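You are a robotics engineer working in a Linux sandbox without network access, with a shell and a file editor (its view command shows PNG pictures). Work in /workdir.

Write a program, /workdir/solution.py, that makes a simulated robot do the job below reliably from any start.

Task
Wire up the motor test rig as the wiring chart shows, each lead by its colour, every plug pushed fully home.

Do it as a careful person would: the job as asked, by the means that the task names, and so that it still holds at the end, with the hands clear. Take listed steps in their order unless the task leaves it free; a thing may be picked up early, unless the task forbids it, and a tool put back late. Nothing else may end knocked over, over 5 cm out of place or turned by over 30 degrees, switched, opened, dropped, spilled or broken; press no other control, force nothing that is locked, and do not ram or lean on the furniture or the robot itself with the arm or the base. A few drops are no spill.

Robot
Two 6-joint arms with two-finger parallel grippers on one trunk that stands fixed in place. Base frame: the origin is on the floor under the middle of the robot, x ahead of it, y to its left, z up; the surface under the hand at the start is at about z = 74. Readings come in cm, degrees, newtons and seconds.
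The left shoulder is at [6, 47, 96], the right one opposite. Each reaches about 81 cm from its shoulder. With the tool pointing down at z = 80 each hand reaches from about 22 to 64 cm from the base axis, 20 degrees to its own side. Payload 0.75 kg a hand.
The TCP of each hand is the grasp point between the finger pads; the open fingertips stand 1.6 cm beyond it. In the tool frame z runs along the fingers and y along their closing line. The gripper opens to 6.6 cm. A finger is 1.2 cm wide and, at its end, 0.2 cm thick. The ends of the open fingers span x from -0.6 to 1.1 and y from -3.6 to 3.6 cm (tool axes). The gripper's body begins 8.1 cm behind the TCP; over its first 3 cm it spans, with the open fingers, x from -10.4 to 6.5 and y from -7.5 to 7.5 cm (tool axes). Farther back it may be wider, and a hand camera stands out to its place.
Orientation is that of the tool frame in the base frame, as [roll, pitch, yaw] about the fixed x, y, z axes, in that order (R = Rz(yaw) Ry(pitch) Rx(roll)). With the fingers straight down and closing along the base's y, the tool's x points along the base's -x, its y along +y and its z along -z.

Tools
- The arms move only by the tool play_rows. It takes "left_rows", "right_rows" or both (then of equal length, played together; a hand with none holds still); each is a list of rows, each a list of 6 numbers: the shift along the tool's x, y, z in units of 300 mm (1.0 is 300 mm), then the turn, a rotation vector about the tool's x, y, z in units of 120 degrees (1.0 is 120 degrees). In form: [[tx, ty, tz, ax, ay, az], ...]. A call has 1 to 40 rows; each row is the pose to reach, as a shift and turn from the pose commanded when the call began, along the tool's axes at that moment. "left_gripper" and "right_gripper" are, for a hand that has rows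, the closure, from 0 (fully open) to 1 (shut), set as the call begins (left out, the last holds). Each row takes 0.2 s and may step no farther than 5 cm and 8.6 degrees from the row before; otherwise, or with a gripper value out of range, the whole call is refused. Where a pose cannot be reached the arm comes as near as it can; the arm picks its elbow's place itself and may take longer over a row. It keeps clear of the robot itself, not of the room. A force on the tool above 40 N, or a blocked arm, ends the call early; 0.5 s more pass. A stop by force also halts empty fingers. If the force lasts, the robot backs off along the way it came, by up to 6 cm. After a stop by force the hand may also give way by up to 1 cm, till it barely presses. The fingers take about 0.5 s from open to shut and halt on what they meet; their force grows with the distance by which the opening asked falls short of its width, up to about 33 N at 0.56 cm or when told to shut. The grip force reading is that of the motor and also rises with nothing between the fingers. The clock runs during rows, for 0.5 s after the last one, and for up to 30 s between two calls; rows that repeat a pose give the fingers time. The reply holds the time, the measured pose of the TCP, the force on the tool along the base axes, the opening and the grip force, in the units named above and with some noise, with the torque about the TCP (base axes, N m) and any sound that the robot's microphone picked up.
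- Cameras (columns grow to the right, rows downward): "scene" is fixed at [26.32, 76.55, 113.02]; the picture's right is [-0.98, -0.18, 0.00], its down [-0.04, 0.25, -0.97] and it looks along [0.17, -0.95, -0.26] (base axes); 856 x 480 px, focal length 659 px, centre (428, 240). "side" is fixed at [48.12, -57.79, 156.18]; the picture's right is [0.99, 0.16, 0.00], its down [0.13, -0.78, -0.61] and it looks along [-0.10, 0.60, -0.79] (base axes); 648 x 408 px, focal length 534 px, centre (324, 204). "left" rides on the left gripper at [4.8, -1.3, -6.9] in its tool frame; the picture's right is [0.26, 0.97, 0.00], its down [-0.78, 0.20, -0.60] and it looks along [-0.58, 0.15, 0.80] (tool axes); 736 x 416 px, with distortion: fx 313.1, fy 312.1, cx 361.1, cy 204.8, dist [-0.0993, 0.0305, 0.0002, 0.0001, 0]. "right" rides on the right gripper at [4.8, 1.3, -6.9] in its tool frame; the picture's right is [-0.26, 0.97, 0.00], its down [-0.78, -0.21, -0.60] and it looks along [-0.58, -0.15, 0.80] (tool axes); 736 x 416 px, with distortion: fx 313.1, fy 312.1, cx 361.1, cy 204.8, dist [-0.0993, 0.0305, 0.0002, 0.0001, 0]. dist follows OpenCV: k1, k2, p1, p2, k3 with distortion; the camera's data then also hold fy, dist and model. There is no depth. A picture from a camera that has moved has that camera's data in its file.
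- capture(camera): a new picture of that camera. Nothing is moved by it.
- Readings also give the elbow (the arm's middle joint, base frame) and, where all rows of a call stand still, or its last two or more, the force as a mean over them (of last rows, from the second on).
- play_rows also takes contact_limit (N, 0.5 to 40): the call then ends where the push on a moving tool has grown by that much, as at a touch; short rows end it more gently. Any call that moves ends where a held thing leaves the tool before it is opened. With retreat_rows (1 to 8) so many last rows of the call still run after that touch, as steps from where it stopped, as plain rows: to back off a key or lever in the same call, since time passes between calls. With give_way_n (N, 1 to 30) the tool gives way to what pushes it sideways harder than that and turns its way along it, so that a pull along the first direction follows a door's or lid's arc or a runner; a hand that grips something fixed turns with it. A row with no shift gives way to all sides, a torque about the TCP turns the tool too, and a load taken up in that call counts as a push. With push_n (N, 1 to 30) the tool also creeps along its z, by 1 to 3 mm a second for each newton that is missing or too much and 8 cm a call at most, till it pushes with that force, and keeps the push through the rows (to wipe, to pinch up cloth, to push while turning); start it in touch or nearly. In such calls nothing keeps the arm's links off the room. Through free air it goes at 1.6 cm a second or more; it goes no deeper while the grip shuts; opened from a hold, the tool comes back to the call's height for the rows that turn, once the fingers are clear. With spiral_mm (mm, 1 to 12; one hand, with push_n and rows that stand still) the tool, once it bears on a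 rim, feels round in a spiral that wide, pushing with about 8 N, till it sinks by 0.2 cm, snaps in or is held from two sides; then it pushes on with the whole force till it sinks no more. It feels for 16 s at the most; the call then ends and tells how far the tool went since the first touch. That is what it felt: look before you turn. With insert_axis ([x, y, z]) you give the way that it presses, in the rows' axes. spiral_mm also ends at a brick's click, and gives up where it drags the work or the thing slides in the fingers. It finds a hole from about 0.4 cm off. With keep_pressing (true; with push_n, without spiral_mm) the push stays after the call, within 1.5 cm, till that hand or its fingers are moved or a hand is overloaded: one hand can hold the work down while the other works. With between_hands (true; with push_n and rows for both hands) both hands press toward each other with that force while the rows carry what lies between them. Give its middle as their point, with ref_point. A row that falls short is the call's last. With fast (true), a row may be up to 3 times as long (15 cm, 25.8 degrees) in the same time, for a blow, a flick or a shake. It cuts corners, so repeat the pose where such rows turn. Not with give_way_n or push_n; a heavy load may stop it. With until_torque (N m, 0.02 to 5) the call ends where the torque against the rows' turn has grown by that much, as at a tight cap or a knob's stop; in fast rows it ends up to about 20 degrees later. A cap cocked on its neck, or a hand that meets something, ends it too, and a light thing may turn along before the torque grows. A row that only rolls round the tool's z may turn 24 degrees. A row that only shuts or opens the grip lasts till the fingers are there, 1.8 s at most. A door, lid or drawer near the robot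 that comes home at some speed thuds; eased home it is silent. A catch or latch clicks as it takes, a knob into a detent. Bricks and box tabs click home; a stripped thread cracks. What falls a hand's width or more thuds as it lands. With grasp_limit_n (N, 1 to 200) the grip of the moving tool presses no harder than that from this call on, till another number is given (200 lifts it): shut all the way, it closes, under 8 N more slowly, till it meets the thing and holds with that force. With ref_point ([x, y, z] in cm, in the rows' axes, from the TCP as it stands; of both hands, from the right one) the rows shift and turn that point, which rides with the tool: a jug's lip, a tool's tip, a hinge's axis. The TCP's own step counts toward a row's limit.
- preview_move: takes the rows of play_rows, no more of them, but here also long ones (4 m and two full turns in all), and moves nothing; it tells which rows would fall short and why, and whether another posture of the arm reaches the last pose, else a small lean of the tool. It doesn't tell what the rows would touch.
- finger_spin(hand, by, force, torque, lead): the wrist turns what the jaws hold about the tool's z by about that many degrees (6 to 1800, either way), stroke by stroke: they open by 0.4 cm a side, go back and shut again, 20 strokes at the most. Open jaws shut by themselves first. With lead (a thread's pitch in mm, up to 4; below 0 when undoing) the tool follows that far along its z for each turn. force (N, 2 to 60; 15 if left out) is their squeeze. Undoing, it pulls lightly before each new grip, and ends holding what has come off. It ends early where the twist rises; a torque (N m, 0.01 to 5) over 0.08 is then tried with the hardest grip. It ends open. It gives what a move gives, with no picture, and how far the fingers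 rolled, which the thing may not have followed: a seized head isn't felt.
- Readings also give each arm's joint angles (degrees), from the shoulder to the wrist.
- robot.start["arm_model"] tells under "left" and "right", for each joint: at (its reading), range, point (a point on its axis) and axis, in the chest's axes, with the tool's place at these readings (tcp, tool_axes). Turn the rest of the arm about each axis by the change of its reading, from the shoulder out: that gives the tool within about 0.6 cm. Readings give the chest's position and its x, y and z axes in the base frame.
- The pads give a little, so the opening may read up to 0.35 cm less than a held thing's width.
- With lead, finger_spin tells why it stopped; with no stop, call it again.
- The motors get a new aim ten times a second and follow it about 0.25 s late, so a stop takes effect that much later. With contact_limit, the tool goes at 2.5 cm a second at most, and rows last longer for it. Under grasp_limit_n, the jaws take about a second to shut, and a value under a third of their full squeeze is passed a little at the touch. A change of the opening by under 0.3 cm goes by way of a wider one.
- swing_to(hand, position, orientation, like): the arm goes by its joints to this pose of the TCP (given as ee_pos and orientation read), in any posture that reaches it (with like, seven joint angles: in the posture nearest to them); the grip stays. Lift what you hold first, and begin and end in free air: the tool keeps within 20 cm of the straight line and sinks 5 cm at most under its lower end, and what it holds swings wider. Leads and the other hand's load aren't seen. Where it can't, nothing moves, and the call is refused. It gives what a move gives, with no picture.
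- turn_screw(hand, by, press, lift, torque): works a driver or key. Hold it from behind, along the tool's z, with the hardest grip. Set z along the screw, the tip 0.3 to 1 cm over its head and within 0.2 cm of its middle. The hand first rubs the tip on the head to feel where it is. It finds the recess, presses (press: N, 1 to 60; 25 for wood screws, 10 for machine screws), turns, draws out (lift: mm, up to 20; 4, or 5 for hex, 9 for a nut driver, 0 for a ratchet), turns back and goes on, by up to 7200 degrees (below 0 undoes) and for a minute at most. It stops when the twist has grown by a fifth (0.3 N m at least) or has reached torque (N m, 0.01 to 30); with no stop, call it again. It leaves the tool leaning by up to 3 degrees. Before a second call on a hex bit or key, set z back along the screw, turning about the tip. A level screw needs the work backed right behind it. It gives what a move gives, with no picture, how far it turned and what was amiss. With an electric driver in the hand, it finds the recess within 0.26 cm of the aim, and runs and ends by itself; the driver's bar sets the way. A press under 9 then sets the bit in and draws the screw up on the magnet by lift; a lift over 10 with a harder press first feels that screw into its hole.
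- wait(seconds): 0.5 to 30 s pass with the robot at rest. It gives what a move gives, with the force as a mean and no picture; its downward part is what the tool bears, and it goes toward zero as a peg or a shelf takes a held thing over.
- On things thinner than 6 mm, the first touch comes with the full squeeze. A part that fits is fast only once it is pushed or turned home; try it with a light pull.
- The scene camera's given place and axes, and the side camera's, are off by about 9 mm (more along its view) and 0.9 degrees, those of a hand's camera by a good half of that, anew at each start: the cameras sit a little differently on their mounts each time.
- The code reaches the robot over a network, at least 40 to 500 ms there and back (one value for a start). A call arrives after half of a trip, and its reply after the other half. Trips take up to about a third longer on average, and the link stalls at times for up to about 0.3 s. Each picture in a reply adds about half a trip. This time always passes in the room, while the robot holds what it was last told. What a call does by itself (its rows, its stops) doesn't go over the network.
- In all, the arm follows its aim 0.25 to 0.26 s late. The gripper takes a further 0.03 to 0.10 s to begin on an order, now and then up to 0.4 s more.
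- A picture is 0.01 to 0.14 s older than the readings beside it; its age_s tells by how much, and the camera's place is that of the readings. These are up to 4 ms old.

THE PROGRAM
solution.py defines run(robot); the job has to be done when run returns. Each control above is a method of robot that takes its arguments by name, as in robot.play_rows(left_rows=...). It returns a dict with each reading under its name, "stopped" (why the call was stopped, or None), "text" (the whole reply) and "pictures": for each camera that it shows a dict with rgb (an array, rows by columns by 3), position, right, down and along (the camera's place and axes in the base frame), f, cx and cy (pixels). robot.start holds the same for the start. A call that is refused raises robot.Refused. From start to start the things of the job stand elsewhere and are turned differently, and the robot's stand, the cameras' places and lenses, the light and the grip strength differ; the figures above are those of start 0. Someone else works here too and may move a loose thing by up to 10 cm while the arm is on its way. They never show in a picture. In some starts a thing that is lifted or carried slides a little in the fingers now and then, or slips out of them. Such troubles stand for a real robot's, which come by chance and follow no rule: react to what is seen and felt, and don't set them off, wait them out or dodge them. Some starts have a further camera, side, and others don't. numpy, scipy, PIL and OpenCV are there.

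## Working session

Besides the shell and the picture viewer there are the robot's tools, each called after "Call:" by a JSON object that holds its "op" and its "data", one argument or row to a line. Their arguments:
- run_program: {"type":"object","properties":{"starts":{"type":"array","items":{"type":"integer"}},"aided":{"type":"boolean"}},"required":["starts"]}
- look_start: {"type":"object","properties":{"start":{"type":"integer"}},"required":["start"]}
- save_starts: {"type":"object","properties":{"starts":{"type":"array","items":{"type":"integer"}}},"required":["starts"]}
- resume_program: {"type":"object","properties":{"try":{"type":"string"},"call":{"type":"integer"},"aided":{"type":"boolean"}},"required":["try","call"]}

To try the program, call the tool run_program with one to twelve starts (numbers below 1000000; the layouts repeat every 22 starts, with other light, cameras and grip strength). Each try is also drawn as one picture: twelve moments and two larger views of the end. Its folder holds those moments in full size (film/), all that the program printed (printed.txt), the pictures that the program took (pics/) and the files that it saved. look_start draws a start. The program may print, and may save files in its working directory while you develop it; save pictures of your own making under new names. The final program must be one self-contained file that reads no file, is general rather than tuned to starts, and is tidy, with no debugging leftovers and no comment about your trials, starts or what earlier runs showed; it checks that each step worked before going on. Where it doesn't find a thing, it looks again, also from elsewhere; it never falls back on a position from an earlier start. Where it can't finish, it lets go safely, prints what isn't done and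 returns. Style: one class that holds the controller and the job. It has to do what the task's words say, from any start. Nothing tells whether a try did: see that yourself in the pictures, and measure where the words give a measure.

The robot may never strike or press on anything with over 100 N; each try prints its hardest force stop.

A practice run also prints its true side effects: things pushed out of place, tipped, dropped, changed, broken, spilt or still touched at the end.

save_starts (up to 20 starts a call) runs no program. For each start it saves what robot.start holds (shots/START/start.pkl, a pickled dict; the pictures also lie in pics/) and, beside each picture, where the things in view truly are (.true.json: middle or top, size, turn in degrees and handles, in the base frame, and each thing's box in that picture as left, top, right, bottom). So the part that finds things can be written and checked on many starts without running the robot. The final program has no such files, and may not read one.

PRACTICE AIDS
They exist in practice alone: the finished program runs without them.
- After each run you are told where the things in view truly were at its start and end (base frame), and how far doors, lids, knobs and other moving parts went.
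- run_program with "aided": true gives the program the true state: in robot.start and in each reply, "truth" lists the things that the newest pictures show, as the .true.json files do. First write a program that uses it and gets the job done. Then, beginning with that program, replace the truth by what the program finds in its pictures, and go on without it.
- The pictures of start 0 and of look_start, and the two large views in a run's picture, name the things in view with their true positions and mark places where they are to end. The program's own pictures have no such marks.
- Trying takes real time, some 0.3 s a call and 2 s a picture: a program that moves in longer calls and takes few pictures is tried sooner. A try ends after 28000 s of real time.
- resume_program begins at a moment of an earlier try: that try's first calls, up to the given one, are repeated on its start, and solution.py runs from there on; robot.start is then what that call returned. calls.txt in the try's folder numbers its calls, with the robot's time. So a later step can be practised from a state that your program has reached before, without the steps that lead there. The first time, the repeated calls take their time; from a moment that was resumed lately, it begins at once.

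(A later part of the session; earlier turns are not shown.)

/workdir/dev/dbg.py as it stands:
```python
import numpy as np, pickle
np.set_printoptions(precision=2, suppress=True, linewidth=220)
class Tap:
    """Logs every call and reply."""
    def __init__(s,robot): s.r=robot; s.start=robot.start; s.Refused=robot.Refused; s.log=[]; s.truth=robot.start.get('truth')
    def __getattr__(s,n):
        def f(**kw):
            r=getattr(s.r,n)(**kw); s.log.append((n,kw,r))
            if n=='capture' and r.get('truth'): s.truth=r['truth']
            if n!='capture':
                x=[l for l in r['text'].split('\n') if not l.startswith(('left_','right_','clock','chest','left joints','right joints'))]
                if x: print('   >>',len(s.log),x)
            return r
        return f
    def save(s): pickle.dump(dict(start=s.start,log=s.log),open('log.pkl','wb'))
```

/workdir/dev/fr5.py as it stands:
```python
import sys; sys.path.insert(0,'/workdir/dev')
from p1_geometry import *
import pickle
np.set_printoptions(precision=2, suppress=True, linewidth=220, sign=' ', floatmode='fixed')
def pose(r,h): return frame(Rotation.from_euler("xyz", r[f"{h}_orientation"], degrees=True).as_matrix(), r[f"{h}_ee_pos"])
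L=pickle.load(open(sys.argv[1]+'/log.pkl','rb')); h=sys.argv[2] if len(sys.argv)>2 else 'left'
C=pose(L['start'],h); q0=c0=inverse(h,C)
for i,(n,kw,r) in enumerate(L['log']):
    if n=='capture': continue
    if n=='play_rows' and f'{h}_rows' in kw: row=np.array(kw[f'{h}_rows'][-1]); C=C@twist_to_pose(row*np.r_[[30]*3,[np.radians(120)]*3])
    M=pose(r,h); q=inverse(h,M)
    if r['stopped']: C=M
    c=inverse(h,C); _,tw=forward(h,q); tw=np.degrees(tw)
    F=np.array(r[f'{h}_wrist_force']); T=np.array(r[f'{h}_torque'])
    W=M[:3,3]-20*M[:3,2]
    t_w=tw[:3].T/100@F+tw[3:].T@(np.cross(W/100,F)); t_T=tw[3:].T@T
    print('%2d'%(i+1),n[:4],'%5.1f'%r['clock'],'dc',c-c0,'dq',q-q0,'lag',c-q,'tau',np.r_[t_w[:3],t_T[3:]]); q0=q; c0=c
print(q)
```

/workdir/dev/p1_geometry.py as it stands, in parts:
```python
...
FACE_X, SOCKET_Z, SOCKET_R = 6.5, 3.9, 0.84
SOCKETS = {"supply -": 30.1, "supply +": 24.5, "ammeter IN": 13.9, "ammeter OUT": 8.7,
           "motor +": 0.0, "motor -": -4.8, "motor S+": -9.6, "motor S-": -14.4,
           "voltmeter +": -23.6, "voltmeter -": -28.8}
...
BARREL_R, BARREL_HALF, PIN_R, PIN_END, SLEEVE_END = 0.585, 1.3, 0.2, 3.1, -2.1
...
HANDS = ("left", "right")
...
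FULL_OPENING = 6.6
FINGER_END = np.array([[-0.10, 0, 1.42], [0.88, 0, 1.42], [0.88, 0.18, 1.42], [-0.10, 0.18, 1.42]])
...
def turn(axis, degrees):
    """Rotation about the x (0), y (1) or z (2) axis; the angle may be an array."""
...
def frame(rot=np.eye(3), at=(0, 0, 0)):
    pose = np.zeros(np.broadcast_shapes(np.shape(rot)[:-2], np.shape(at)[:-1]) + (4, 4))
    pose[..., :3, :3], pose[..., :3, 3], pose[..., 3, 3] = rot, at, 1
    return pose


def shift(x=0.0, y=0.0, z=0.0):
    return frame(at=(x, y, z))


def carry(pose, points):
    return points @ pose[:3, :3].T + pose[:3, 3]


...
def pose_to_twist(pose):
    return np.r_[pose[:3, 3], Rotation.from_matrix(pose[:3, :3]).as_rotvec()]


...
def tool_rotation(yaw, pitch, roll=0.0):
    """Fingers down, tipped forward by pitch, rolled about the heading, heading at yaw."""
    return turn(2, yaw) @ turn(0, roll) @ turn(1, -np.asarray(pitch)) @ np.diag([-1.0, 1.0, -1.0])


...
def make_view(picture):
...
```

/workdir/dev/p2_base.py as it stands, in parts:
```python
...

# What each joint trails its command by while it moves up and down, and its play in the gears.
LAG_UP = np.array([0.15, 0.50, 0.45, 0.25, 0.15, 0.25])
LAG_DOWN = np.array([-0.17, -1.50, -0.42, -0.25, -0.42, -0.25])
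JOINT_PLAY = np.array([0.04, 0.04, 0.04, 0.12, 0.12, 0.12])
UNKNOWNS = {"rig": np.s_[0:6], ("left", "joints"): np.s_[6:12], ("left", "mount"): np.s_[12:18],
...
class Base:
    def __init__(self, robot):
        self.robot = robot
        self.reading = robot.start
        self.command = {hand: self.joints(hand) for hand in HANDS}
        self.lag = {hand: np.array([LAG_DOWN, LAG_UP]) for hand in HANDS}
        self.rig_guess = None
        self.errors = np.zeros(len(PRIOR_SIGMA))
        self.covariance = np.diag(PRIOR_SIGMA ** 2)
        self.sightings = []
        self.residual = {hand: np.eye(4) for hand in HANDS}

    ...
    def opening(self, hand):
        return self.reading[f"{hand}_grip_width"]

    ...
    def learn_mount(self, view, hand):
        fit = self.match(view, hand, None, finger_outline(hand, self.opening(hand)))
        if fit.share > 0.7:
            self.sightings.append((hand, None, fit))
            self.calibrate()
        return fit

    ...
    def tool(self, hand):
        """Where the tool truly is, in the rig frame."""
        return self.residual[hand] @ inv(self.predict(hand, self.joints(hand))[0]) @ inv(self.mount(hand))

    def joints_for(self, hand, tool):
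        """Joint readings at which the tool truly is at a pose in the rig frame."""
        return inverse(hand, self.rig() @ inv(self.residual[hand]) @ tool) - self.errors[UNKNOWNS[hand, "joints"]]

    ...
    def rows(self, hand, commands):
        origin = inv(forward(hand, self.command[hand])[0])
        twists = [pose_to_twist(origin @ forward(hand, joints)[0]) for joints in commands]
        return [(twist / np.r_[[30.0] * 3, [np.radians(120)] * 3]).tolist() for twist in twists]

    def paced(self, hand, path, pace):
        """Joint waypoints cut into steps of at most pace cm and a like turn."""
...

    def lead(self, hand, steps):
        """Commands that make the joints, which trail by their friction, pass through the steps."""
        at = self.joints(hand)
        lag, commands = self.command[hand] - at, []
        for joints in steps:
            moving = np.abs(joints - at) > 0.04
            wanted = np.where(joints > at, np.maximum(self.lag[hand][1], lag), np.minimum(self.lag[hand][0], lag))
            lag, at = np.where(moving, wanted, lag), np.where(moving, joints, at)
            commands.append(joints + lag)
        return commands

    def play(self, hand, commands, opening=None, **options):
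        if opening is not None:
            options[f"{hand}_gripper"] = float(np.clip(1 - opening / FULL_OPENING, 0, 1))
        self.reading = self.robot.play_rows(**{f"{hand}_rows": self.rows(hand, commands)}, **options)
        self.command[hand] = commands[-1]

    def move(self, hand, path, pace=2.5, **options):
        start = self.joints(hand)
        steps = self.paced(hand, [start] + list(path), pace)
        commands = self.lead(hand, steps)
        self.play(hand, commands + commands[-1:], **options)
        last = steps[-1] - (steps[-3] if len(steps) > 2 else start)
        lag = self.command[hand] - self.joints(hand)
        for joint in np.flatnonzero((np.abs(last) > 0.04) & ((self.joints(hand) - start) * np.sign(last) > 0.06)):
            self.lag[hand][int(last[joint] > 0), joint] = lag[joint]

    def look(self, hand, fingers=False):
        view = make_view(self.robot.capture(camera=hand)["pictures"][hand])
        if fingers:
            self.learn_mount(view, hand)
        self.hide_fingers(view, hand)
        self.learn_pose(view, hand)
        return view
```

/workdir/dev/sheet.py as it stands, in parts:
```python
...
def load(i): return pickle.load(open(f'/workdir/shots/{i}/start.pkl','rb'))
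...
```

Call:
{"op": "run_program", "data": {
  "starts": [0],
  "aided": true
}}

```text
start 0: the program ran to its end; ended at 84 s after 69 calls; force stops 0; side effects: none; picture: runs/006_start0/film.png
truly, at the start (base frame, cm): red test lead middle [35.6, 10.3, 75.7]; red plug middle [33.8, -3.1, 76.0], turned 180.0 degrees; red plug middle [37.4, -3.1, 76.0], turned 1.0 degrees; yellow test lead middle [35.7, -27.1, 75.7]; yellow plug middle [33.8, -13.7, 76.0], turned 0.0 degrees; yellow plug middle [37.5, -13.7, 76.0], turned 180.0 degrees; black test lead middle [42.6, 13.4, 75.6]; black plug middle [40.8, -3.1, 76.0], turned 0.0 degrees; black plug middle [44.4, -3.0, 76.0], turned 0.0 degrees; green test lead middle [42.7, -27.0, 75.7]; green plug middle [40.8, -13.7, 76.0], turned 177.0 degrees; green plug middle [44.4, -13.7, 76.0], turned 180.0 degrees; blue test lead middle [49.7, -27.0, 75.7]; blue plug middle [47.8, -13.6, 76.0], turned 180.0 degrees; blue plug middle [51.4, -13.6, 76.0], turned 179.0 degrees; motor test rig middle [48.1, -8.3, 81.0], turned -90.0 degrees
truly, at the end (base frame, cm): red test lead middle [35.6, 10.3, 75.7]; red plug middle [33.8, -3.1, 76.0], turned 180.0 degrees; red plug middle [37.4, -3.1, 76.0], turned 1.0 degrees; yellow test lead middle [35.7, -27.1, 75.7]; yellow plug middle [33.8, -13.7, 76.0], turned 0.0 degrees; yellow plug middle [37.5, -13.7, 76.0], turned 180.0 degrees; black test lead middle [42.6, 13.4, 75.6]; black plug middle [40.8, -3.1, 76.0], turned 0.0 degrees; black plug middle [44.4, -3.0, 76.0], turned 0.0 degrees; green test lead middle [42.7, -27.0, 75.7]; green plug middle [40.8, -13.7, 76.0], turned 177.0 degrees; green plug middle [44.4, -13.7, 76.0], turned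 180.0 degrees; blue test lead middle [49.7, -27.0, 75.7]; blue plug middle [47.8, -13.6, 76.0], turned 180.0 degrees; blue plug middle [51.4, -13.6, 76.0], turned 179.0 degrees; motor test rig middle [48.1, -8.3, 81.0], turned -90.0 degrees
```

```bash
cd /workdir && python3 dev/fr5.py runs/006_start0 | sed 's/ 0\./ ./g; s/-0\./-./g'
```

```text
 1 play   3.3 dc [  3.86  26.99  -5.83  23.96 -34.20  -5.66] dq [  3.90  26.60  -5.91  23.41 -33.89  -5.14] lag [-.04  .38  .08  .56 -.32 -.52] tau [-.77 -2.46 -.09 -.12  .35 -.04]
 2 play   4.3 dc [-.00 -.25 -.22 -.10  .43  .22] dq [ .01  .05 -.12  .13  .11 -.03] lag [-.05  .09 -.03  .32 -.00 -.27] tau [-.45 -1.30  1.20 -.07 -.28 -.04]
 3 play   5.3 dc [-.00 -.24 -.23 -.10  .43  .22] dq [-.02  .02 -.04  .03  .34 -.02] lag [-.03 -.17 -.22  .19  .09 -.04] tau [-.07 -.53  1.42  .01 -.35 -.01]
 4 play   6.3 dc [ .00 -.23 -.25 -.10  .44  .22] dq [ .02  .04 -.20  .00  .47  .25] lag [-.05 -.44 -.26  .08  .06 -.07] tau [-.14  .43  1.87  .06 -.35  .01]
 5 play   7.3 dc [-.00 -.23 -.26 -.10  .44  .22] dq [-.06  .05 -.70 -.08  .71  .22] lag [ .01 -.71  .18  .06 -.21 -.07] tau [ .37  .51  2.13  .06 -.34  .04]
 6 play   8.4 dc [-.00 -.22 -.27 -.10  .45  .22] dq [ .03 -.05 -.12 -.19  .33  .36] lag [-.03 -.89  .04  .15 -.09 -.21] tau [ .00  1.31  2.16  .10 -.36  .05]
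 7 play   9.4 dc [ .00 -.22 -.28 -.10  .46  .22] dq [-.02 -.11  .03  .04  .17 -.01] lag [-.00 -.99 -.28  .02  .19  .02] tau [ .58  2.39  1.32  .06 -.38  .01]
 8 play  10.5 dc [-.00 -.21 -.29 -.10  .46  .22] dq [-.01  .14 -.62 -.21  .94  .26] lag [ .01 -1.34  .05  .13 -.28 -.01] tau [ .53  2.07  2.22  .13 -.36  .04]
 9 play  11.5 dc [-.00  .21  .29  .10 -.46 -.22] dq [-.05 -.12  .18  .06 -.21 -.00] lag [ .06 -1.01  .16  .17 -.54 -.23] tau [-.11  1.08  .45  .06  .34  .04]
10 play  12.5 dc [-.00  .22  .28  .10 -.46 -.22] dq [-.01 -.03  .03 -.01 -.49 -.10] lag [ .07 -.76  .41  .28 -.50 -.36] tau [-.15  1.33 -.92 -.08  .37 -.00]
11 play  13.6 dc [ .00  .22  .27  .10 -.45 -.22] dq [ .00  .04  .26  .06 -.52 -.31] lag [ .06 -.58  .42  .32 -.43 -.26] tau [ .38  .15 -1.79 -.11  .35 -.04]
12 play  14.6 dc [-.00  .23  .26  .10 -.44 -.22] dq [ .04 -.01  .07 -.01 -.34 -.07] lag [ .02 -.35  .61  .43 -.53 -.42] tau [ .21 -.68 -1.52 -.09  .38 -.00]
13 play  15.6 dc [ .00  .23  .25  .10 -.44 -.22] dq [-.04 -.03  .52  .26 -.61 -.51] lag [ .06 -.08  .34  .27 -.35 -.13] tau [-.06 -.43 -1.56 -.11  .41 -.05]
14 play  16.6 dc [-.00  .24  .23  .10 -.43 -.22] dq [ .00  .03 -.03  .07 -.36 -.03] lag [ .06  .13  .60  .30 -.42 -.31] tau [-.22 -1.93 -1.75 -.11  .38 -.03]
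15 play  17.6 dc [ .00  .25  .22  .10 -.43 -.22] dq [ .01 -.00  .29  .11 -.42 -.32] lag [ .05  .38  .53  .29 -.44 -.20] tau [-.09 -2.79 -2.25 -.10  .41 -.02]
16 play  18.7 dc [ .30  .47 -.90 -.16  .28  .50] dq [ .08  .38 -.03 -.03 -.02  .23] lag [ .28  .47 -.35  .17 -.14  .07] tau [-.58 -2.17  1.63 -.03 -.07 -.00]
17 play  19.7 dc [ .30  .48 -.93 -.16  .29  .51] dq [ .34  .45 -.93 -.03  .09  .58] lag [ .24  .50 -.35  .04  .06 -.01] tau [ .11 -1.45  1.94  .10 -.39  .01]
18 play  20.7 dc [ .30  .50 -.96 -.16  .30  .51] dq [ .35  .38 -.72 -.25  .22  .55] lag [ .19  .62 -.58  .13  .14 -.05] tau [-.44 -1.41  2.03  .07 -.39  .00]
19 play  21.7 dc [ .30  .51 -.98 -.16  .32  .51] dq [ .35  .56 -1.09 -.16  .39  .48] lag [ .15  .57 -.48  .13  .06 -.02] tau [-.18 -1.64  1.86  .07 -.38 -.00]
20 play  22.7 dc [ .30  .53 -1.01 -.16  .33  .51] dq [ .28  .36 -.68 -.13  .19  .42] lag [ .16  .74 -.80  .10  .20  .07] tau [-.24 -1.45  1.97  .08 -.40  .04]
21 play  23.8 dc [ .29  .54 -1.04 -.16  .35  .52] dq [ .28  .69 -1.44 -.23  .54  .71] lag [ .18  .60 -.41  .17  .01 -.13] tau [-.59 -1.59  1.91  .09 -.39  .05]
22 play  24.8 dc [ .29  .56 -1.08 -.16  .37  .52] dq [ .38  .66 -1.08 -.14  .28  .46] lag [ .09  .49 -.41  .14  .10 -.07] tau [-.44 -1.84  1.78  .09 -.36 -.01]
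23 play  25.8 dc [-.29 -.56  1.08  .16 -.37 -.52] dq [-.12  .07 -.12  .01  .07 -.27] lag [-.09 -.14  .79  .30 -.34 -.32] tau [ .15 -2.13 -1.68 -.01  .14  .01]
24 play  26.8 dc [-.29 -.54  1.04  .16 -.35 -.52] dq [-.26 -.07  1.02 -.06 -.18 -.35] lag [-.13 -.61  .82  .52 -.52 -.48] tau [ .28 -.49 -1.74 -.08  .36 -.00]
25 play  27.8 dc [-.30 -.53  1.01  .16 -.33 -.51] dq [-.22 -.02  1.16  .17 -.46 -.49] lag [-.20 -1.11  .67  .51 -.39 -.50] tau [-.11  1.23 -1.46 -.11  .37 -.02]
26 play  28.9 dc [-.30 -.51  .98  .16 -.32 -.51] dq [-.38 -.01  .70  .28 -.13 -.62] lag [-.13 -1.62  .95  .39 -.58 -.39] tau [ .47  1.63 -1.72 -.10  .36 -.03]
27 play  29.9 dc [-.30 -.50  .96  .16 -.30 -.51] dq [-.28 -.07  1.13  .14 -.40 -.42] lag [-.14 -2.05  .78  .40 -.48 -.48] tau [-.01  3.54 -1.28 -.12  .37 -.03]
28 play  30.9 dc [-.30 -.48  .93  .16 -.29 -.51] dq [-.26 -.46  1.00  .17 -.35 -.60] lag [-.19 -2.07  .71  .39 -.41 -.39] tau [ .72  3.21 -1.45 -.12  .35 -.04]
29 play  31.9 dc [-.30 -.47  .90  .16 -.28 -.50] dq [-.32 -.62  1.04  .14 -.27 -.51] lag [-.18 -1.92  .57  .40 -.42 -.39] tau [ .20  3.29 -1.39 -.10  .39 -.04]
30 play  32.9 dc [ .00 -1.33 -1.43 -.57  2.52  1.25] dq [-.07 -1.44 -.51 -.24  2.10  .92] lag [-.11 -1.81 -.35  .06 -.00 -.07] tau [ .63  4.21  2.37  .10 -.38  .02]
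31 wait  34.0 dc [ .00  .00  .00  .00  .00  .00] dq [ .01 -.00 -.11 -.07  .01  .09] lag [-.12 -1.80 -.24  .13 -.01 -.15] tau [ .44  3.89  1.92  .10 -.34 -.01]
32 wait  37.6 dc [ .00  .00  .00  .00  .00  .00] dq [-.01 -.04 -.28 -.03  .11  .02] lag [-.11 -1.76  .04  .17 -.12 -.17] tau [ .58  3.81  1.58  .10 -.27  .02]
33 play  38.6 dc [ .00  .00 -.00 -.00  .00  .00] dq [-.03 -.05  .02  .10 -.00 -.07] lag [-.08 -1.72  .02  .07 -.12 -.11] tau [ .47  3.16  1.22  .09 -.28  .03]
34 play  39.7 dc [ .00  1.33  1.43  .57 -2.52 -1.25] dq [-.08 -.18  .72  .29 -2.07 -1.04] lag [ .00 -.21  .73  .35 -.56 -.31] tau [ .15 -.59 -1.59 -.11  .39  .01]
35 wait  41.0 dc [ .00  .00  .00  .00  .00  .00] dq [-.00  .09 -.11 -.06  .16  .04] lag [ .01 -.29  .84  .41 -.72 -.35] tau [-.11 -.33 -1.43 -.10  .36 -.04]
36 wait  44.6 dc [ .00  .00  .00  .00  .00  .00] dq [-.03 -.05  .27  .08 -.14 -.05] lag [ .04 -.25  .57  .33 -.59 -.29] tau [ .09 -.72 -1.10 -.09  .26  .00]
37 play  45.6 dc [ .00  .00  .00  .00  .00  .00] dq [ .00  .01  .01  .00 -.01 -.01] lag [ .04 -.26  .57  .33 -.57 -.29] tau [ .51 -1.51 -1.30 -.08  .26 -.02]
38 play  46.7 dc [ 1.71  2.88 -5.53 -.91  1.76  2.91] dq [ 1.58  2.35 -4.95 -.74  1.29  2.68] lag [ .18  .28 -.01  .16 -.10 -.06] tau [ .01 -1.30  1.92  .12 -.37  .02]
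39 wait  47.8 dc [ .00  .00  .00  .00  .00  .00] dq [ .01  .04 -.12 -.02  .07  .04] lag [ .17  .24  .10  .18 -.17 -.11] tau [-.60 -1.33  1.93  .08 -.32  .01]
40 wait  51.4 dc [ .00  .00  .00  .00  .00  .00] dq [ .03  .01 -.03 -.06 -.08  .07] lag [ .13  .23  .14  .24 -.09 -.17] tau [ .20 -1.45  1.15  .08 -.30 -.02]
41 play  52.4 dc [-.00 -.00  .00  .00 -.00 -.00] dq [-.01  .00  .02  .03  .03 -.12] lag [ .14  .23  .12  .21 -.12 -.05] tau [ .46 -1.34  1.06  .05 -.28  .01]
42 play  53.4 dc [-1.71 -2.88  5.53  .91 -1.76 -2.91] dq [-1.42 -.51  4.86  .73 -1.46 -2.60] lag [-.15 -2.14  .78  .39 -.42 -.36] tau [ .12  3.49 -1.39 -.13  .39 -.01]
43 wait  54.5 dc [ .00  .00  .00  .00  .00  .00] dq [-.00 -.09  .15 -.00 -.09  .07] lag [-.15 -2.06  .64  .40 -.33 -.43] tau [-.10  3.04 -1.37 -.10  .38 -.02]
44 wait  58.1 dc [ .00  .00  .00  .00  .00  .00] dq [-.02 -.08  .10  .01 -.01 -.03] lag [-.13 -1.97  .53  .39 -.32 -.40] tau [ .27  3.28 -.93 -.10  .30 -.01]
45 play  59.1 dc [-.00  .00 -.00 -.00  .00  .00] dq [-.04 -.06  .11  .12 -.07 -.11] lag [-.09 -1.91  .43  .27 -.25 -.29] tau [ .11  2.85 -1.07 -.05  .26 -.03]
46 play  60.2 dc [-2.50 -.00  .00  .00 -.00 -.00] dq [-2.48 -.13  .36  .20 -.41 -.35] lag [-.11 -1.78  .06  .07  .16  .06] tau [ .57  2.66 -.57 -.12  .14 -.03]
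47 play  61.2 dc [ .00  .00 -.00  .00  .00  .00] dq [-.01 -.03  .01 -.00  .02 -.00] lag [-.10 -1.75  .05  .07  .14  .06] tau [-.10  3.79 -.74 -.13  .26 -.06]
48 play  62.2 dc [ 2.50  .00  .00 -.00  .00  .00] dq [ 2.27 -.13  .13 -.06  .12  .27] lag [ .14 -1.62 -.08  .13  .02 -.21] tau [-.55  2.54 -.23  .13  .23  .07]
49 play  63.2 dc [ .00  .00 -.00 -.00  .00  .00] dq [ .00  .01 -.08 -.02  .06  .04] lag [ .14 -1.63 -.00  .14 -.05 -.25] tau [-.03  2.34 -.13  .09  .23  .04]
50 play  64.2 dc [-.00 -2.50  .00  .00 -.00 -.00] dq [ .02 -1.99  .04 -.06  .02 -.18] lag [ .12 -2.14 -.04  .21 -.07 -.07] tau [ .19  4.39  2.59  .12 -.37  .08]
51 play  65.3 dc [-.00 -.00  .00 -.00 -.00  .00] dq [-.02 -.01 -.08  .09  .05 -.03] lag [ .14 -2.14  .04  .12 -.12 -.04] tau [-.30  4.18  2.29  .09 -.37  .03]
52 play  66.3 dc [ .00  2.50  .00  .00 -.00  .00] dq [ .06 -.07  .05 -.09 -.15  .01] lag [ .08  .43 -.01  .20  .04 -.05] tau [-.65 -2.13 -1.14 -.01  .41 -.01]
53 play  67.3 dc [ .00  .00  .00 -.00  .00  .00] dq [-.01  .00  .04  .01 -.03 -.03] lag [ .09  .43 -.05  .19  .07 -.02] tau [-.30 -2.40 -1.12 -.04  .37 -.01]
54 play  68.3 dc [-.00 -.00 -2.50  .00 -.00 -.00] dq [ .00  .13 -1.81  .03  .04  .07] lag [ .09  .30 -.74  .16  .03 -.09] tau [-.04 -1.29  1.66 -.08  .16 -.03]
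55 play  69.3 dc [ .00 -.00  .00  .00 -.00 -.00] dq [-.03  .02 -.05  .13  .04 -.17] lag [ .12  .28 -.69  .03 -.01  .07] tau [-.55 -1.56  1.35 -.15  .10 -.04]
56 play  70.4 dc [ .00  .00  2.50 -.00  .00  .00] dq [ .05  .00  1.30 -.22  .10  .20] lag [ .07  .28  .51  .25 -.11 -.12] tau [ .50 -1.59 -1.53  .12 -.40  .05]
57 play  71.4 dc [-.00 -.00  .00  .00  .00 -.00] dq [ .01 -.05  .17  .03 -.12 -.05] lag [ .06  .32  .34  .22  .00 -.07] tau [-.32 -.65 -.79  .10 -.31  .02]
58 play  72.5 dc [-.00  .00  .00 -2.50 -.00 -.00] dq [-.00  .03  .15 -2.37  .16  .01] lag [ .07  .29  .19  .09 -.15 -.08] tau [ .52 -1.42 -.50  .12  .03  .04]
59 play  73.5 dc [ .00  .00  .00 -.00  .00  .00] dq [-.01  .00  .05 -.12 -.06 -.06] lag [ .08  .29  .14  .21 -.09 -.02] tau [-.71 -1.00  .20  .12 -.03  .03]
60 play  74.5 dc [ .00 -.00 -.00  2.50  .00  .00] dq [ .02 -.01  .06  2.12  .03  .13] lag [ .06  .30  .08  .60 -.12 -.15] tau [-.05 -.90  1.24 -.09 -.23 -.03]
61 play  75.6 dc [-.00 -.00  .00  .00 -.00 -.00] dq [ .00  .00  .00  .00  .00  .00] lag [ .06  .30  .08  .60 -.12 -.15] tau [-.01 -1.16  .99 -.09 -.27 -.02]
62 play  76.6 dc [-.00 -.00  .00  .00 -2.50 -.00] dq [-.01  .07 -.13  .37 -1.93 -.14] lag [ .07  .23  .21  .22 -.68 -.01] tau [-.06 -1.36  .32 -.10  .40 -.04]
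63 play  77.6 dc [ .00  .00  .00  .00  .00  .00] dq [-.00  .01 -.02 -.03 -.03  .11] lag [ .07  .22  .23  .25 -.65 -.12] tau [ .23 -1.41  .28 -.10  .33 -.02]
64 play  78.7 dc [ .00  .00  .00 -.00  2.50  .00] dq [-.00 -.01 -.01 -.06  2.17  .10] lag [ .07  .22  .25  .31 -.32 -.22] tau [ .38 -1.15  1.23  .00 -.33 -.04]
65 play  79.7 dc [ .00  .00  .00  .00  .00  .00] dq [-.01  .02 -.04 -.00  .02  .00] lag [ .08  .20  .29  .31 -.34 -.22] tau [ .18 -1.60  .39 -.00 -.06 -.00]
66 play  80.7 dc [ .00  .00  .00  .00  .00 -2.50] dq [-.00  .00  .03  .08  .00 -2.49] lag [ .08  .20  .26  .24 -.35 -.23] tau [ .31 -1.67  1.27 -.11 -.36 -.00]
67 play  81.7 dc [ .00  .00 -.00 -.00  .00  .00] dq [ .00  .03 -.07 -.01  .04  .02] lag [ .07  .17  .33  .25 -.38 -.25] tau [ .62 -1.49  1.24 -.09 -.31 -.03]
68 play  82.7 dc [ .00  .00 -.00 -.00  .00  2.50] dq [-.01  .01 -.01 -.05  .01  2.37] lag [ .08  .16  .34  .29 -.40 -.12] tau [-.59 -1.68  1.00  .11 -.28  .02]
69 play  83.7 dc [ .00  .00  .00  .00  .00  .00] dq [ .00  .03 -.07 -.01  .03  .02] lag [ .08  .13  .40  .30 -.43 -.14] tau [-.74 -1.74  .72  .07 -.22  .01]
[-57.30 -30.86  46.54  23.74  61.92 -66.60]
```

```bash
cd /workdir && python3 - <<'EOF'
s=open('dev/p2_base.py').read()
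s=s.replace('''# What each joint trails its command by while it moves up and down, and its play in the gears.
LAG_UP = np.array([0.15, 0.50, 0.45, 0.25, 0.15, 0.25])
LAG_DOWN = np.array([-0.17, -1.50, -0.42, -0.25, -0.42, -0.25])
''','''# What each joint trails its command by through friction, and the least turn worth reversing for.
JOINT_LAG = np.array([0.14, 1.10, 0.50, 0.18, 0.26, 0.14])
JOINT_STEP = np.array([0.04, 0.12, 0.15, 0.12, 0.12, 0.2])
''')
s=s.replace("self.lag = {hand: np.array([LAG_DOWN, LAG_UP]) for hand in HANDS}","self.way = {hand: np.zeros(6) for hand in HANDS}")
a=s.index("    def lead("); b=s.index("    def look(")
s=s[:a]+'''    def lead(self, hand, steps):
        """Commands that make the joints, which trail by their friction, pass through the steps."""
        at, way, commands = self.joints(hand), self.way[hand], []
        lag = self.command[hand] - at
        for joints in steps:
            new_way = np.where(np.abs(joints - at) > JOINT_STEP, np.sign(joints - at), way)
            lag, way = lag + (new_way - way) * JOINT_LAG, new_way
            at = np.where((joints - at) * way > 0, joints, at)
            commands.append(at + lag)
        self.way[hand] = way
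        return commands

    def play(self, hand, commands, opening=None, **options):
        if opening is not None:
            options[f"{hand}_gripper"] = float(np.clip(1 - opening / FULL_OPENING, 0, 1))
        self.reading = self.robot.play_rows(**{f"{hand}_rows": self.rows(hand, commands)}, **options)
        self.command[hand] = commands[-1]
        if self.reading["stopped"]:
            self.command[hand], self.way[hand] = self.joints(hand), np.zeros(6)

    def move(self, hand, path, pace=2.5, **options):
        commands = self.lead(hand, self.paced(hand, [self.joints(hand)] + list(path), pace))
        self.play(hand, commands + commands[-1:], **options)

'''+s[b:]
open('dev/p2_base.py','w').write(s)
s=open('dev/dbg.py').read()
s=s.replace("'chest','left joints'","'chest','stops so far','left joints'")
open('dev/dbg.py','w').write(s)
EOF
cat > solution.py <<'EOF'
import sys; sys.path.insert(0,'/workdir/dev')
from p2_base import *
from dbg import Tap
import pickle
def run(robot):
    robot=Tap(robot)
    try: job(robot)
    finally: robot.save()
def job(robot):
    b=Base(robot); t=[x for x in robot.start['truth'] if 'rig' in x['name']][0]
    G=frame(turn(2,t['yaw']+90),t['centre'][:2]+[75.4]); b.rig_guess=G; h='left'
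    b.learn_mount(make_view(robot.start['pictures'][h]),h)
    def go(T,**kw):
        b.move(h,[b.joints_for(h,T)],**kw); e=pose_to_twist(inv(T)@b.tool(h))
        print('go',T[:3,3],'err',b.tool(h)[:3,3]-T[:3,3],np.degrees(e[3:]),'F',b.reading[h+'_wrist_force'])
    def look(**k):
        v=b.look(h,**k); print('look',len(robot.log),v.fit.matched,[(carry(inv(G),np.array(x['centre']))+[0,.23,0],x.get('tilt')) for x in robot.truth if x['name']=='black plug'][-1])
    go(frame(tool_rotation(0,25),(-10,18,12))); look()
    go(frame(tool_rotation(-30,25,-20),(-10,20,8)),opening=3.2); look(fingers=True)
    go(frame(tool_rotation(-70,25),(-8,14,8))); look()
    th=25; plug=frame(turn(2,-90),(-3.75,6.0,.6))
    R=tool_rotation(0,th); low=R@FINGER_END[1]; mid=R@np.array([.39,0,1.0])
    hold=frame(R,(-.15-mid[0],0,-.6+.12-low[2]))
    T=plug@hold
    go(shift(z=3.5)@T); look()
    go(shift(z=1.8)@T,pace=1); go(shift(z=.7)@T,pace=.6); go(T,pace=.4); look()
    b.play(h,[b.command[h]]*5,opening=0); print('closed',b.opening(h),b.reading[h+'_gripper_force']); look()
    hold=inv(plug)@b.tool(h); print('hold',hold[:3,3]); hold[1,3]=0
    go(shift(z=5)@T,pace=1)
    S=lambda gap,y=0,z=0: shift(FACE_X-PIN_END-gap,SOCKETS['supply -']+y,SOCKET_Z+z)@hold
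    go(shift(-2,-8,2)@S(3),pace=2); look()
    go(S(5))
    b.robot=None; pickle.dump((b,hold,G,len(robot.log)),open('/workdir/dev/state.pkl','wb')); b.robot=robot
    tip=lambda: carry(b.tool(h)@inv(hold),np.array([PIN_END,0,0]))-(FACE_X,SOCKETS['supply -'],SOCKET_Z)
    for g in (3,2,1.3,.8,.4):
        go(S(g),pace=.6)
        if g in(2,.8): look()
    F0=np.array(b.reading[h+'_wrist_force']); c0=b.command[h]-b.joints_for(h,S(.4))
    for g in np.arange(.1,-2.8,-.3):
        b.play(h,[c0+b.joints_for(h,S(g))]*3)
        F=np.array(b.reading[h+'_wrist_force'])-F0
        print('push',round(g,1),'tip',tip(),'dF',F); look()
        if F[0]<-22: break
    c0=b.command[h]-b.joints_for(h,S(g))
    for g in np.arange(g+.5,3,.5):
        b.play(h,[c0+b.joints_for(h,S(g))]*3)
        print('pull',round(g,1),'tip',tip(),'F',b.reading[h+'_wrist_force'])
    look()
EOF
```

```text
(no output)
```

Call:
{"op": "run_program", "data": {
  "starts": [0],
  "aided": true
}}

```text
start 0: the program ran to its end; ended at 63 s after 57 calls; force stops 0; side effects: rig black lead b is still touched; picture: runs/007_start0/film.png
truly, at the start (base frame, cm): red test lead middle [35.6, 10.3, 75.7]; red plug middle [33.8, -3.1, 76.0], turned 180.0 degrees; red plug middle [37.4, -3.1, 76.0], turned 1.0 degrees; yellow test lead middle [35.7, -27.1, 75.7]; yellow plug middle [33.8, -13.7, 76.0], turned 0.0 degrees; yellow plug middle [37.5, -13.7, 76.0], turned 180.0 degrees; black test lead middle [42.6, 13.4, 75.6]; black plug middle [40.8, -3.1, 76.0], turned 0.0 degrees; black plug middle [44.4, -3.0, 76.0], turned 0.0 degrees; green test lead middle [42.7, -27.0, 75.7]; green plug middle [40.8, -13.7, 76.0], turned 177.0 degrees; green plug middle [44.4, -13.7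, 76.0], turned 180.0 degrees; blue test lead middle [49.7, -27.0, 75.7]; blue plug middle [47.8, -13.6, 76.0], turned 180.0 degrees; blue plug middle [51.4, -13.6, 76.0], turned 179.0 degrees; motor test rig middle [48.1, -8.3, 81.0], turned -90.0 degrees
truly, at the end (base frame, cm): red test lead middle [35.6, 10.3, 75.7]; red plug middle [33.8, -3.1, 76.0], turned 180.0 degrees; red plug middle [37.4, -3.1, 76.0], turned 1.0 degrees; yellow test lead middle [35.7, -27.1, 75.7]; yellow plug middle [33.8, -13.7, 76.0], turned 2.0 degrees; yellow plug middle [37.4, -13.7, 76.0], turned 179.0 degrees; black test lead middle [42.0, 16.7, 76.4]; black plug middle [40.8, -3.0, 76.0], turned 180.0 degrees; black plug middle [49.0, 21.8, 78.0], turned 92.0 degrees; green test lead middle [42.7, -27.0, 75.7]; green plug middle [40.8, -13.7, 76.0], turned 2.0 degrees; green plug middle [44.5, -13.7, 76.0], turned 180.0 degrees; blue test lead middle [49.7, -27.1, 75.7]; blue plug middle [47.8, -13.6, 76.0], turned -180.0 degrees; blue plug middle [51.4, -13.6, 76.0], turned 180.0 degrees; motor test rig middle [48.1, -8.3, 81.0], turned -90.0 degrees
[-0.05  0.08 -0.16] [0.17 0.43 0.27] F [-2.4, 1.7, -7.3]
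go [-1.79 22.1   7.09] err [-0.07  0.01  0.3 ] [ 0.68  0.06 -0.12] F [10.1, -13.7, -4.9]
look 17 111 (array([-1.4 , 22.13,  6.2 ]), 92)
go [-1.79 30.1   5.09] err [-0.01 -0.25  0.13] [ 0.54  0.09 -0.26] F [10.3, -10.5, -4.5]
go [ 0.21 30.1   5.09] err [-0.07 -0.1  -0.11] [-0.07  0.16 -0.31] F [-10.7, 9.2, 1.8]
go [ 1.21 30.1   5.09] err [ 0.    0.02 -0.06] [0.09 0.02 0.06] F [-11.8, 7.5, 2.5]
look 21 50 (array([ 1.6 , 30.03,  3.8 ]), 92)
go [ 1.91 30.1   5.09] err [0.01 0.02 0.01] [-0.18  0.09  0.2 ] F [-11.6, 8.1, 2.6]
go [ 2.41 30.1   5.09] err [-0.06  0.03 -0.04] [-0.19  0.09  0.12] F [-11.6, 8.8, 2.1]
look 24 62 (array([ 2.9 , 30.03,  4.  ]), 92)
go [ 2.81 30.1   5.09] err [-0.09  0.19 -0.05] [-0.13 -0.04 -0.04] F [-11.1, 8.0, 3.3]
push 0.1 tip [-0.19  0.13  0.01] dF [-0.5 -0.4 -0.2]
look 27 67 (array([ 3.5 , 30.23,  4.  ]), 92)
push -0.2 tip [0.12 0.04 0.06] dF [-0.1  0.  -0.5]
look 29 77 (array([ 3.9 , 30.03,  4.1 ]), 92)
push -0.5 tip [ 0.37  0.01 -0.04] dF [-2.2 -0.5 -1.7]
look 31 75 (array([ 4.1 , 30.03,  4.  ]), 92)
push -0.8 tip [ 0.57 -0.03 -0.07] dF [-2.3  0.  -1.4]
look 33 76 (array([ 4.3 , 30.03,  3.9 ]), 92)
push -1.1 tip [ 0.89  0.01 -0.09] dF [-4.9  0.1  0.3]
look 35 76 (array([ 4.6 , 30.03,  3.9 ]), 92)
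push -1.4 tip [ 1.17 -0.03 -0.09] dF [-4.1  0.6 -0.5]
look 37 74 (array([ 4.9 , 30.03,  3.9 ]), 92)
push -1.7 tip [ 1.31 -0.03 -0.07] dF [-8.8  2.6  2. ]
look 39 75 (array([ 5.1 , 30.03,  3.9 ]), 92)
push -2.0 tip [ 1.47 -0.03 -0.1 ] dF [-13.7   3.5   4.6]
look 41 71 (array([ 5.2 , 30.03,  3.9 ]), 91)
push -2.3 tip [ 1.58 -0.04 -0.15] dF [-17.9   5.3   5.8]
look 43 69 (array([ 5.3 , 29.93,  3.9 ]), 92)
   >> 44 ['heard: snap']
push -2.6 tip [ 1.9  -0.06 -0.14] dF [-18.5   5.4   7.3]
look 45 68 (array([ 5.6 , 29.93,  3.9 ]), 92)
pull -2.1 tip [ 1.92 -0.03 -0.14] F [-8.3, 1.7, 12.2]
pull -1.6 tip [ 1.9  -0.02 -0.12] F [6.2, -7.0, 4.9]
pull -1.1 tip [ 1.89  0.03 -0.09] F [19.2, -11.6, -0.2]
pull -0.6 tip [ 1.64  0.03 -0.02] F [24.2, -13.5, -4.3]
pull -0.1 tip [ 1.03  0.04 -0.05] F [15.1, -7.0, -0.3]
   >> 51 ['heard: pop']
pull 0.4 tip [ 0.05  0.04 -0.35] F [6.7, -4.5, -1.3]
pull 0.9 tip [-0.84  0.3  -1.04] F [10.5, -8.2, -4.7]
pull 1.4 tip [-1.36  0.43 -1.47] F [12.5, -9.4, -5.7]
pull 1.9 tip [-1.88  0.43 -1.48] F [11.5, -8.4, -6.0]
pull 2.4 tip [-2.4   0.42 -1.53] F [12.9, -8.0, -6.5]
pull 2.9 tip [-2.83  0.41 -1.45] F [12.0, -9.4, -6.4]
look 57 30 (array([ 0.9 , 30.33,  2.6 ]), 91)
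```

```bash
cd /workdir && python3 - <<'EOF'
import pickle
L=pickle.load(open('/workdir/runs/007_start0/log.pkl','rb'))
r=L['log'][43][2]; print({k:v for k,v in r.items() if k not in('truth',) and not k.startswith(('left','right','chest'))})
EOF
head -12 runs/007_start0/printed.txt
cat > solution.py <<'EOF'
import sys; sys.path.insert(0,'/workdir/dev')
from p2_base import *
from dbg import Tap
import pickle
def run(robot):
    robot=Tap(robot)
    try: job(robot)
    finally: robot.save()
def job(robot):
    b,hold,G,n=pickle.load(open('/workdir/dev/state.pkl','rb')); b.robot=robot; h='left'
    def go(T,**kw): b.move(h,[b.joints_for(h,T)],**kw)
    def look(**k):
        v=b.look(h,**k); print('look',len(robot.log),v.fit.matched,[(carry(inv(G),np.array(x['centre']))+[0,.23,0],x.get('tilt')) for x in robot.truth if x['name']=='black plug'][-1])
    S=lambda gap,y=0,z=0: shift(FACE_X-PIN_END-gap,SOCKETS['supply -']+y,SOCKET_Z+z)@hold
    tip=lambda: carry(b.tool(h)@inv(hold),np.array([PIN_END,0,0]))-(FACE_X,SOCKETS['supply -'],SOCKET_Z)
    for y,z,sp in ((.15,0,0),(-.15,0,0),(0,.15,0),(0,-.15,0),(.28,0,0),(-.28,0,0),(0,.25,0),(0,-.3,0),(.3,.2,1),(-.2,-.4,1)):
        print('TRIAL',y,z,sp)
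        for g in (2.6,1.5,.8,.3):
            go(S(g,y,z),pace=.6)
        F0=np.array(b.reading[h+'_wrist_force']); c0=b.command[h]-b.joints_for(h,S(.3,y,z)); print('  at',tip())
        if sp:
            t0=b.reading['clock']
            b.play(h,[b.command[h]]*2,push_n=20,spiral_mm=5,insert_axis=(b.tool(h)[0,:3]).tolist())
            print('spiral',b.reading['clock']-t0,tip(),b.reading[h+'_wrist_force'],b.reading['stopped']); look()
            b.command[h]=b.joints(h); b.way[h]=np.zeros(6)
        else:
          for g in (-.1,-.5,-.9):
            b.play(h,[c0+b.joints_for(h,S(g,y,z))]*3)
            F=np.array(b.reading[h+'_wrist_force'])-F0
            print('  push',round(g,1),'tip',tip(),'dF',F)
        go(S(2),pace=.6); print('  back',tip()); go(S(4.5),pace=1)
EOF
```

```text
{'stopped': None, 'text': "clock: 48.5\nleft_ee_pos: [53.18, 20.89, 80.67]\nleft_orientation: [176.3, 25.8, 174.8]\nleft_wrist_force: [-29.6, 13.4, 10.6]\nleft_mean force: [-29.15, 14.02, 10.23]\nleft_torque: [-0.12, -0.19, -0.13]\nleft_grip_width: 1.05\nleft_gripper_force: 32.9\nleft_joint angles: [34.7, 36.6, 0.0, 90.1, -27.7, 35.4, 50.5]\nleft_elbow: [24.99, 33.97, 116.43]\nright_ee_pos: [37.02, -27.79, 107.1]\nright_orientation: [-179.8, -0.5, -180.0]\nright_wrist_force: [0.3, 0.1, 0.2]\nright_mean force: [-0.02, -0.08, -0.06]\nright_torque: [-0.01, -0.03, -0.03]\nright_grip_width: 6.61\nright_gripper_force: 0.1\nright_joint angles: [31.7, 1.4, 0.0, 86.2, 0.1, 92.9, 31.6]\nright_elbow: [11.61, -43.24, 126.01]\nleft joints allow a turn about the tool's z of: [220.0, -120.0]\nchest position: [-0.04, 0.0, 96.01]\nchest axes: [[1.0, 0.0, 0.0005], [0.0, 1.0, -0.0001], [-0.0005, 0.0001, 1.0]]\nheard: snap", 'clock': 48.5, 'heard': 'snap', 'pictures': {}}
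go [-10.  18.  12.] err [-0.07  0.06 -0.49] [-0.5  0.4  0. ] F [0.4, -3.7, 5.6]
look 2 254 (array([-3.7 ,  5.53,  0.6 ]), 90)
go [-10.  20.   8.] err [-0.07 -0.1   0.47] [ 0.39 -0.23 -0.11] F [9.6, -10.0, -5.6]
look 4 146 (array([-3.7 ,  5.53,  0.6 ]), 90)
go [-8. 14.  8.] err [ 0.04 -0.04 -0.41] [0.09 0.31 0.55] F [-9.8, 11.6, 0.8]
look 6 323 (array([-3.7 ,  5.53,  0.6 ]), 90)
go [-3.75  6.22  5.28] err [ 0.03  0.15 -0.22] [-0.33  0.06 -0.35] F [-17.0, 17.6, 2.1]
look 8 198 (array([-3.7 ,  5.53,  0.6 ]), 90)
go [-3.75  6.22  3.58] err [ 0.03 -0.08  0.04] [-0.06 -0.17  0.  ] F [-14.7, 17.6, 3.7]
go [-3.75  6.22  2.48] err [-0.11 -0.01 -0.22] [ 0.4   0.28 -0.22] F [-5.0, 6.9, 4.0]
go [-3.75  6.22  1.78] err [-0.01 -0.03  0.13] [-0.03  0.05  0.2 ] F [4.3, -5.8, 3.3]
look 12 151 (array([-3.7 ,  5.53,  0.6 ]), 90)
```

Call:
{"op": "resume_program", "data": {
  "try": "007_start0",
  "call": 18,
  "aided": true
}}

```text
start 0: the program ran to its end; ended at 151 s after 88 calls; force stops 2, the hardest at 40 N; side effects: rig black lead b is still touched; picture: runs/008_start0/film.png
truly, at the start (base frame, cm): red test lead middle [35.6, 10.3, 75.7]; red plug middle [33.8, -3.1, 76.0], turned 180.0 degrees; red plug middle [37.4, -3.1, 76.0], turned 1.0 degrees; yellow test lead middle [35.7, -27.1, 75.7]; yellow plug middle [33.8, -13.7, 76.0], turned 0.0 degrees; yellow plug middle [37.5, -13.7, 76.0], turned 180.0 degrees; black test lead middle [42.6, 13.4, 75.6]; black plug middle [40.8, -3.1, 76.0], turned 0.0 degrees; black plug middle [44.4, -3.0, 76.0], turned 0.0 degrees; green test lead middle [42.7, -27.0, 75.7]; green plug middle [40.8, -13.7, 76.0], turned 177.0 degrees; green plug middle [44.4, -13.7, 76.0], turned 180.0 degrees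; blue test lead middle [49.7, -27.0, 75.7]; blue plug middle [47.8, -13.6, 76.0], turned 180.0 degrees; blue plug middle [51.4, -13.6, 76.0], turned 179.0 degrees; motor test rig middle [48.1, -8.3, 81.0], turned -90.0 degrees
truly, at the end (base frame, cm): red test lead middle [35.6, 10.3, 75.7]; red plug middle [33.8, -3.1, 76.0], turned 178.0 degrees; red plug middle [37.4, -3.1, 76.0], turned 41.0 degrees; yellow test lead middle [35.7, -27.1, 75.7]; yellow plug middle [33.8, -13.7, 76.0], turned 1.0 degrees; yellow plug middle [37.5, -13.7, 76.0], turned 180.0 degrees; black test lead middle [40.1, 16.5, 76.5]; black plug middle [40.8, -3.0, 76.0], turned 180.0 degrees; black plug middle [47.4, 21.6, 79.7], turned 118.0 degrees; green test lead middle [42.7, -27.0, 75.7]; green plug middle [40.8, -13.7, 76.0], turned 177.0 degrees; green plug middle [44.4, -13.6, 76.0], turned 179.0 degrees; blue test lead middle [49.7, -27.0, 75.7]; blue plug middle [47.8, -13.6, 76.0], turned 179.0 degrees; blue plug middle [51.4, -13.6, 76.0], turned 179.0 degrees; motor test rig middle [48.1, -8.3, 81.0], turned -90.0 degrees
-0.13  0.18] dF [ 0.3 -0.3 -0.8]
  push -0.5 tip [ 0.24 -0.21  0.08] dF [-4.7  1.2  0.8]
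  push -0.9 tip [ 0.71 -0.1  -0.27] dF [-3.2  0.9 -1.6]
  back [-1.7   0.03  0.45]
TRIAL 0 -0.15 0
  at [-0.2  -0.1  -0.15]
  push -0.1 tip [ 0.24 -0.13 -0.15] dF [ 0.8 -1.7 -1.6]
  push -0.5 tip [ 0.55 -0.1  -0.24] dF [ 0.2 -1.2 -1.2]
  push -0.9 tip [ 0.76 -0.09 -0.24] dF [-5.3 -0.1  0.8]
  back [-1.84 -0.16  0.13]
TRIAL 0.28 0 0
  at [-0.33  0.32  0.04]
  push -0.1 tip [0.07 0.3  0.05] dF [-0.7 -0.5 -0.3]
  push -0.5 tip [ 0.25  0.18 -0.05] dF [-4.1 -0.5  3.6]
  push -0.9 tip [ 0.38  0.   -0.22] dF [-5.  -2.4  1.3]
  back [-1.49  0.27  0.25]
TRIAL -0.28 0 0
  at [-0.32 -0.42  0.05]
  push -0.1 tip [ 0.16 -0.44  0.02] dF [-0.2  0.1 -0.1]
  push -0.5 tip [ 0.25 -0.54 -0.23] dF [-6.4  1.7  1.2]
  push -0.9 tip [ 0.27 -0.67 -0.44] dF [-13.2   2.4   2.4]
  back [-1.34  0.22  0.46]
TRIAL 0 0.25 0
  at [-0.32 -0.03  0.15]
  push -0.1 tip [ 0.1  -0.07  0.17] dF [-0.5 -1.5 -0.8]
  push -0.5 tip [ 0.23 -0.13  0.08] dF [-4.3  0.3  1. ]
  push -0.9 tip [ 0.5  -0.09 -0.21] dF [-2.7  0.5 -1.8]
  back [-1.67 -0.05  0.38]
TRIAL 0 -0.3 0
  at [-0.42  0.1  -0.24]
  push -0.1 tip [ 0.11 -0.16 -0.19] dF [-0.9  1.5 -1.7]
  push -0.5 tip [ 0.51 -0.12 -0.25] dF [-0.5  1.3 -0.5]
  push -0.9 tip [ 0.73 -0.06 -0.27] dF [-3.3  3.6  0.6]
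  back [-1.87 -0.04  0.12]
TRIAL 0.3 0.2 1
  at [-0.31  0.21  0.16]
   >> 77 ['the left tool went since the first touch: [0.76, -0.05, 0.05]', 'stopped in row 2 (left hand): the force on the tool passed its limit at 40 N (the readings are from after the stop); the commanded pose is now the measured one']
spiral 3.6999999999999886 [ 1.67 -0.14 -0.27] [-1.0, 0.4, 3.6] stopped in row 2 (left hand): the force on the tool passed its limit at 40 N (the readings are from after the stop); the commanded pose is now the measured one
look 78 68 (array([ 5.3 , 29.93,  3.9 ]), 93)
  back [-2.2   0.05 -0.23]
TRIAL -0.2 -0.4 1
  at [-0.36 -0.1  -0.43]
   >> 85 ['the left tool went since the first touch: [0.12, 0.01, -0.27]', 'stopped in row 2 (left hand): the force on the tool passed its limit at 40 N (the readings are from after the stop); the commanded pose is now the measured one']
spiral 5.399999999999977 [ 0.21 -0.23 -0.74] [-3.5, 3.1, 2.0] stopped in row 2 (left hand): the force on the tool passed its limit at 40 N (the readings are from after the stop); the commanded pose is now the measured one
look 86 52 (array([ 3.9 , 29.83,  3.6 ]), 97)
  back [-2.02  0.01 -0.26]
```

```bash
cd /workdir && head -20 runs/008_start0/printed.txt; head -24 runs/007_start0/printed.txt | tail -12;  P=runs/007_start0/pics; ls $P | grep png | tr '\n' ' '
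```

```text
TRIAL 0.15 0 0
  at [-0.19 -0.    0.1 ]
  push -0.1 tip [0.08 0.08 0.09] dF [-6.6  3.4 -0.6]
  push -0.5 tip [ 0.41 -0.04  0.02] dF [-7.4  4.5 -3. ]
  push -0.9 tip [ 0.72 -0.08 -0.01] dF [-9.5  4.5 -1.9]
  back [-1.8   0.38  0.2 ]
TRIAL -0.15 0 0
  at [-0.27 -0.22  0.03]
  push -0.1 tip [ 0.15 -0.26 -0.03] dF [-3.1  1.  -0.7]
  push -0.5 tip [ 0.24 -0.31 -0.1 ] dF [-10.6   5.5   1.7]
  push -0.9 tip [ 0.27 -0.4  -0.36] dF [-16.7   6.7   3.8]
  back [-1.4   0.36  0.28]
TRIAL 0 0.15 0
  at [-0.32 -0.12  0.23]
  push -0.1 tip [ 0.16 -0.13  0.18] dF [ 0.3 -0.3 -0.8]
  push -0.5 tip [ 0.24 -0.21  0.08] dF [-4.7  1.2  0.8]
  push -0.9 tip [ 0.71 -0.1  -0.27] dF [-3.2  0.9 -1.6]
  back [-1.7   0.03  0.45]
TRIAL 0 -0.15 0
  at [-0.2  -0.1  -0.15]
closed 1.05 33.3
look 14 87 (array([-3.7 ,  5.53,  0.6 ]), 92)
hold [-0.19  0.03  1.19]
go [-3.75  6.22  6.78] err [-0.05  0.08 -0.16] [0.17 0.43 0.27] F [-2.4, 1.7, -7.3]
go [-1.79 22.1   7.09] err [-0.07  0.01  0.3 ] [ 0.68  0.06 -0.12] F [10.1, -13.7, -4.9]
look 17 111 (array([-1.4 , 22.13,  6.2 ]), 92)
go [-1.79 30.1   5.09] err [-0.01 -0.25  0.13] [ 0.54  0.09 -0.26] F [10.3, -10.5, -4.5]
go [ 0.21 30.1   5.09] err [-0.07 -0.1  -0.11] [-0.07  0.16 -0.31] F [-10.7, 9.2, 1.8]
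go [ 1.21 30.1   5.09] err [ 0.    0.02 -0.06] [0.09 0.02 0.06] F [-11.8, 7.5, 2.5]
look 21 50 (array([ 1.6 , 30.03,  3.8 ]), 92)
go [ 1.91 30.1   5.09] err [0.01 0.02 0.01] [-0.18  0.09  0.2 ] F [-11.6, 8.1, 2.6]
go [ 2.41 30.1   5.09] err [-0.06  0.03 -0.04] [-0.19  0.09  0.12] F [-11.6, 8.8, 2.1]
000_left.png 000_right.png 000_scene.png 000_side.png 002_left.png 005_left.png 007_left.png 009_left.png 014_left.png 016_left.png 020_left.png 025_left.png 029_left.png 032_left.png 034_left.png 037_left.png 039_left.png 041_left.png 043_left.png 046_left.png 048_left.png 050_left.png 052_left.png 067_left.png 
```

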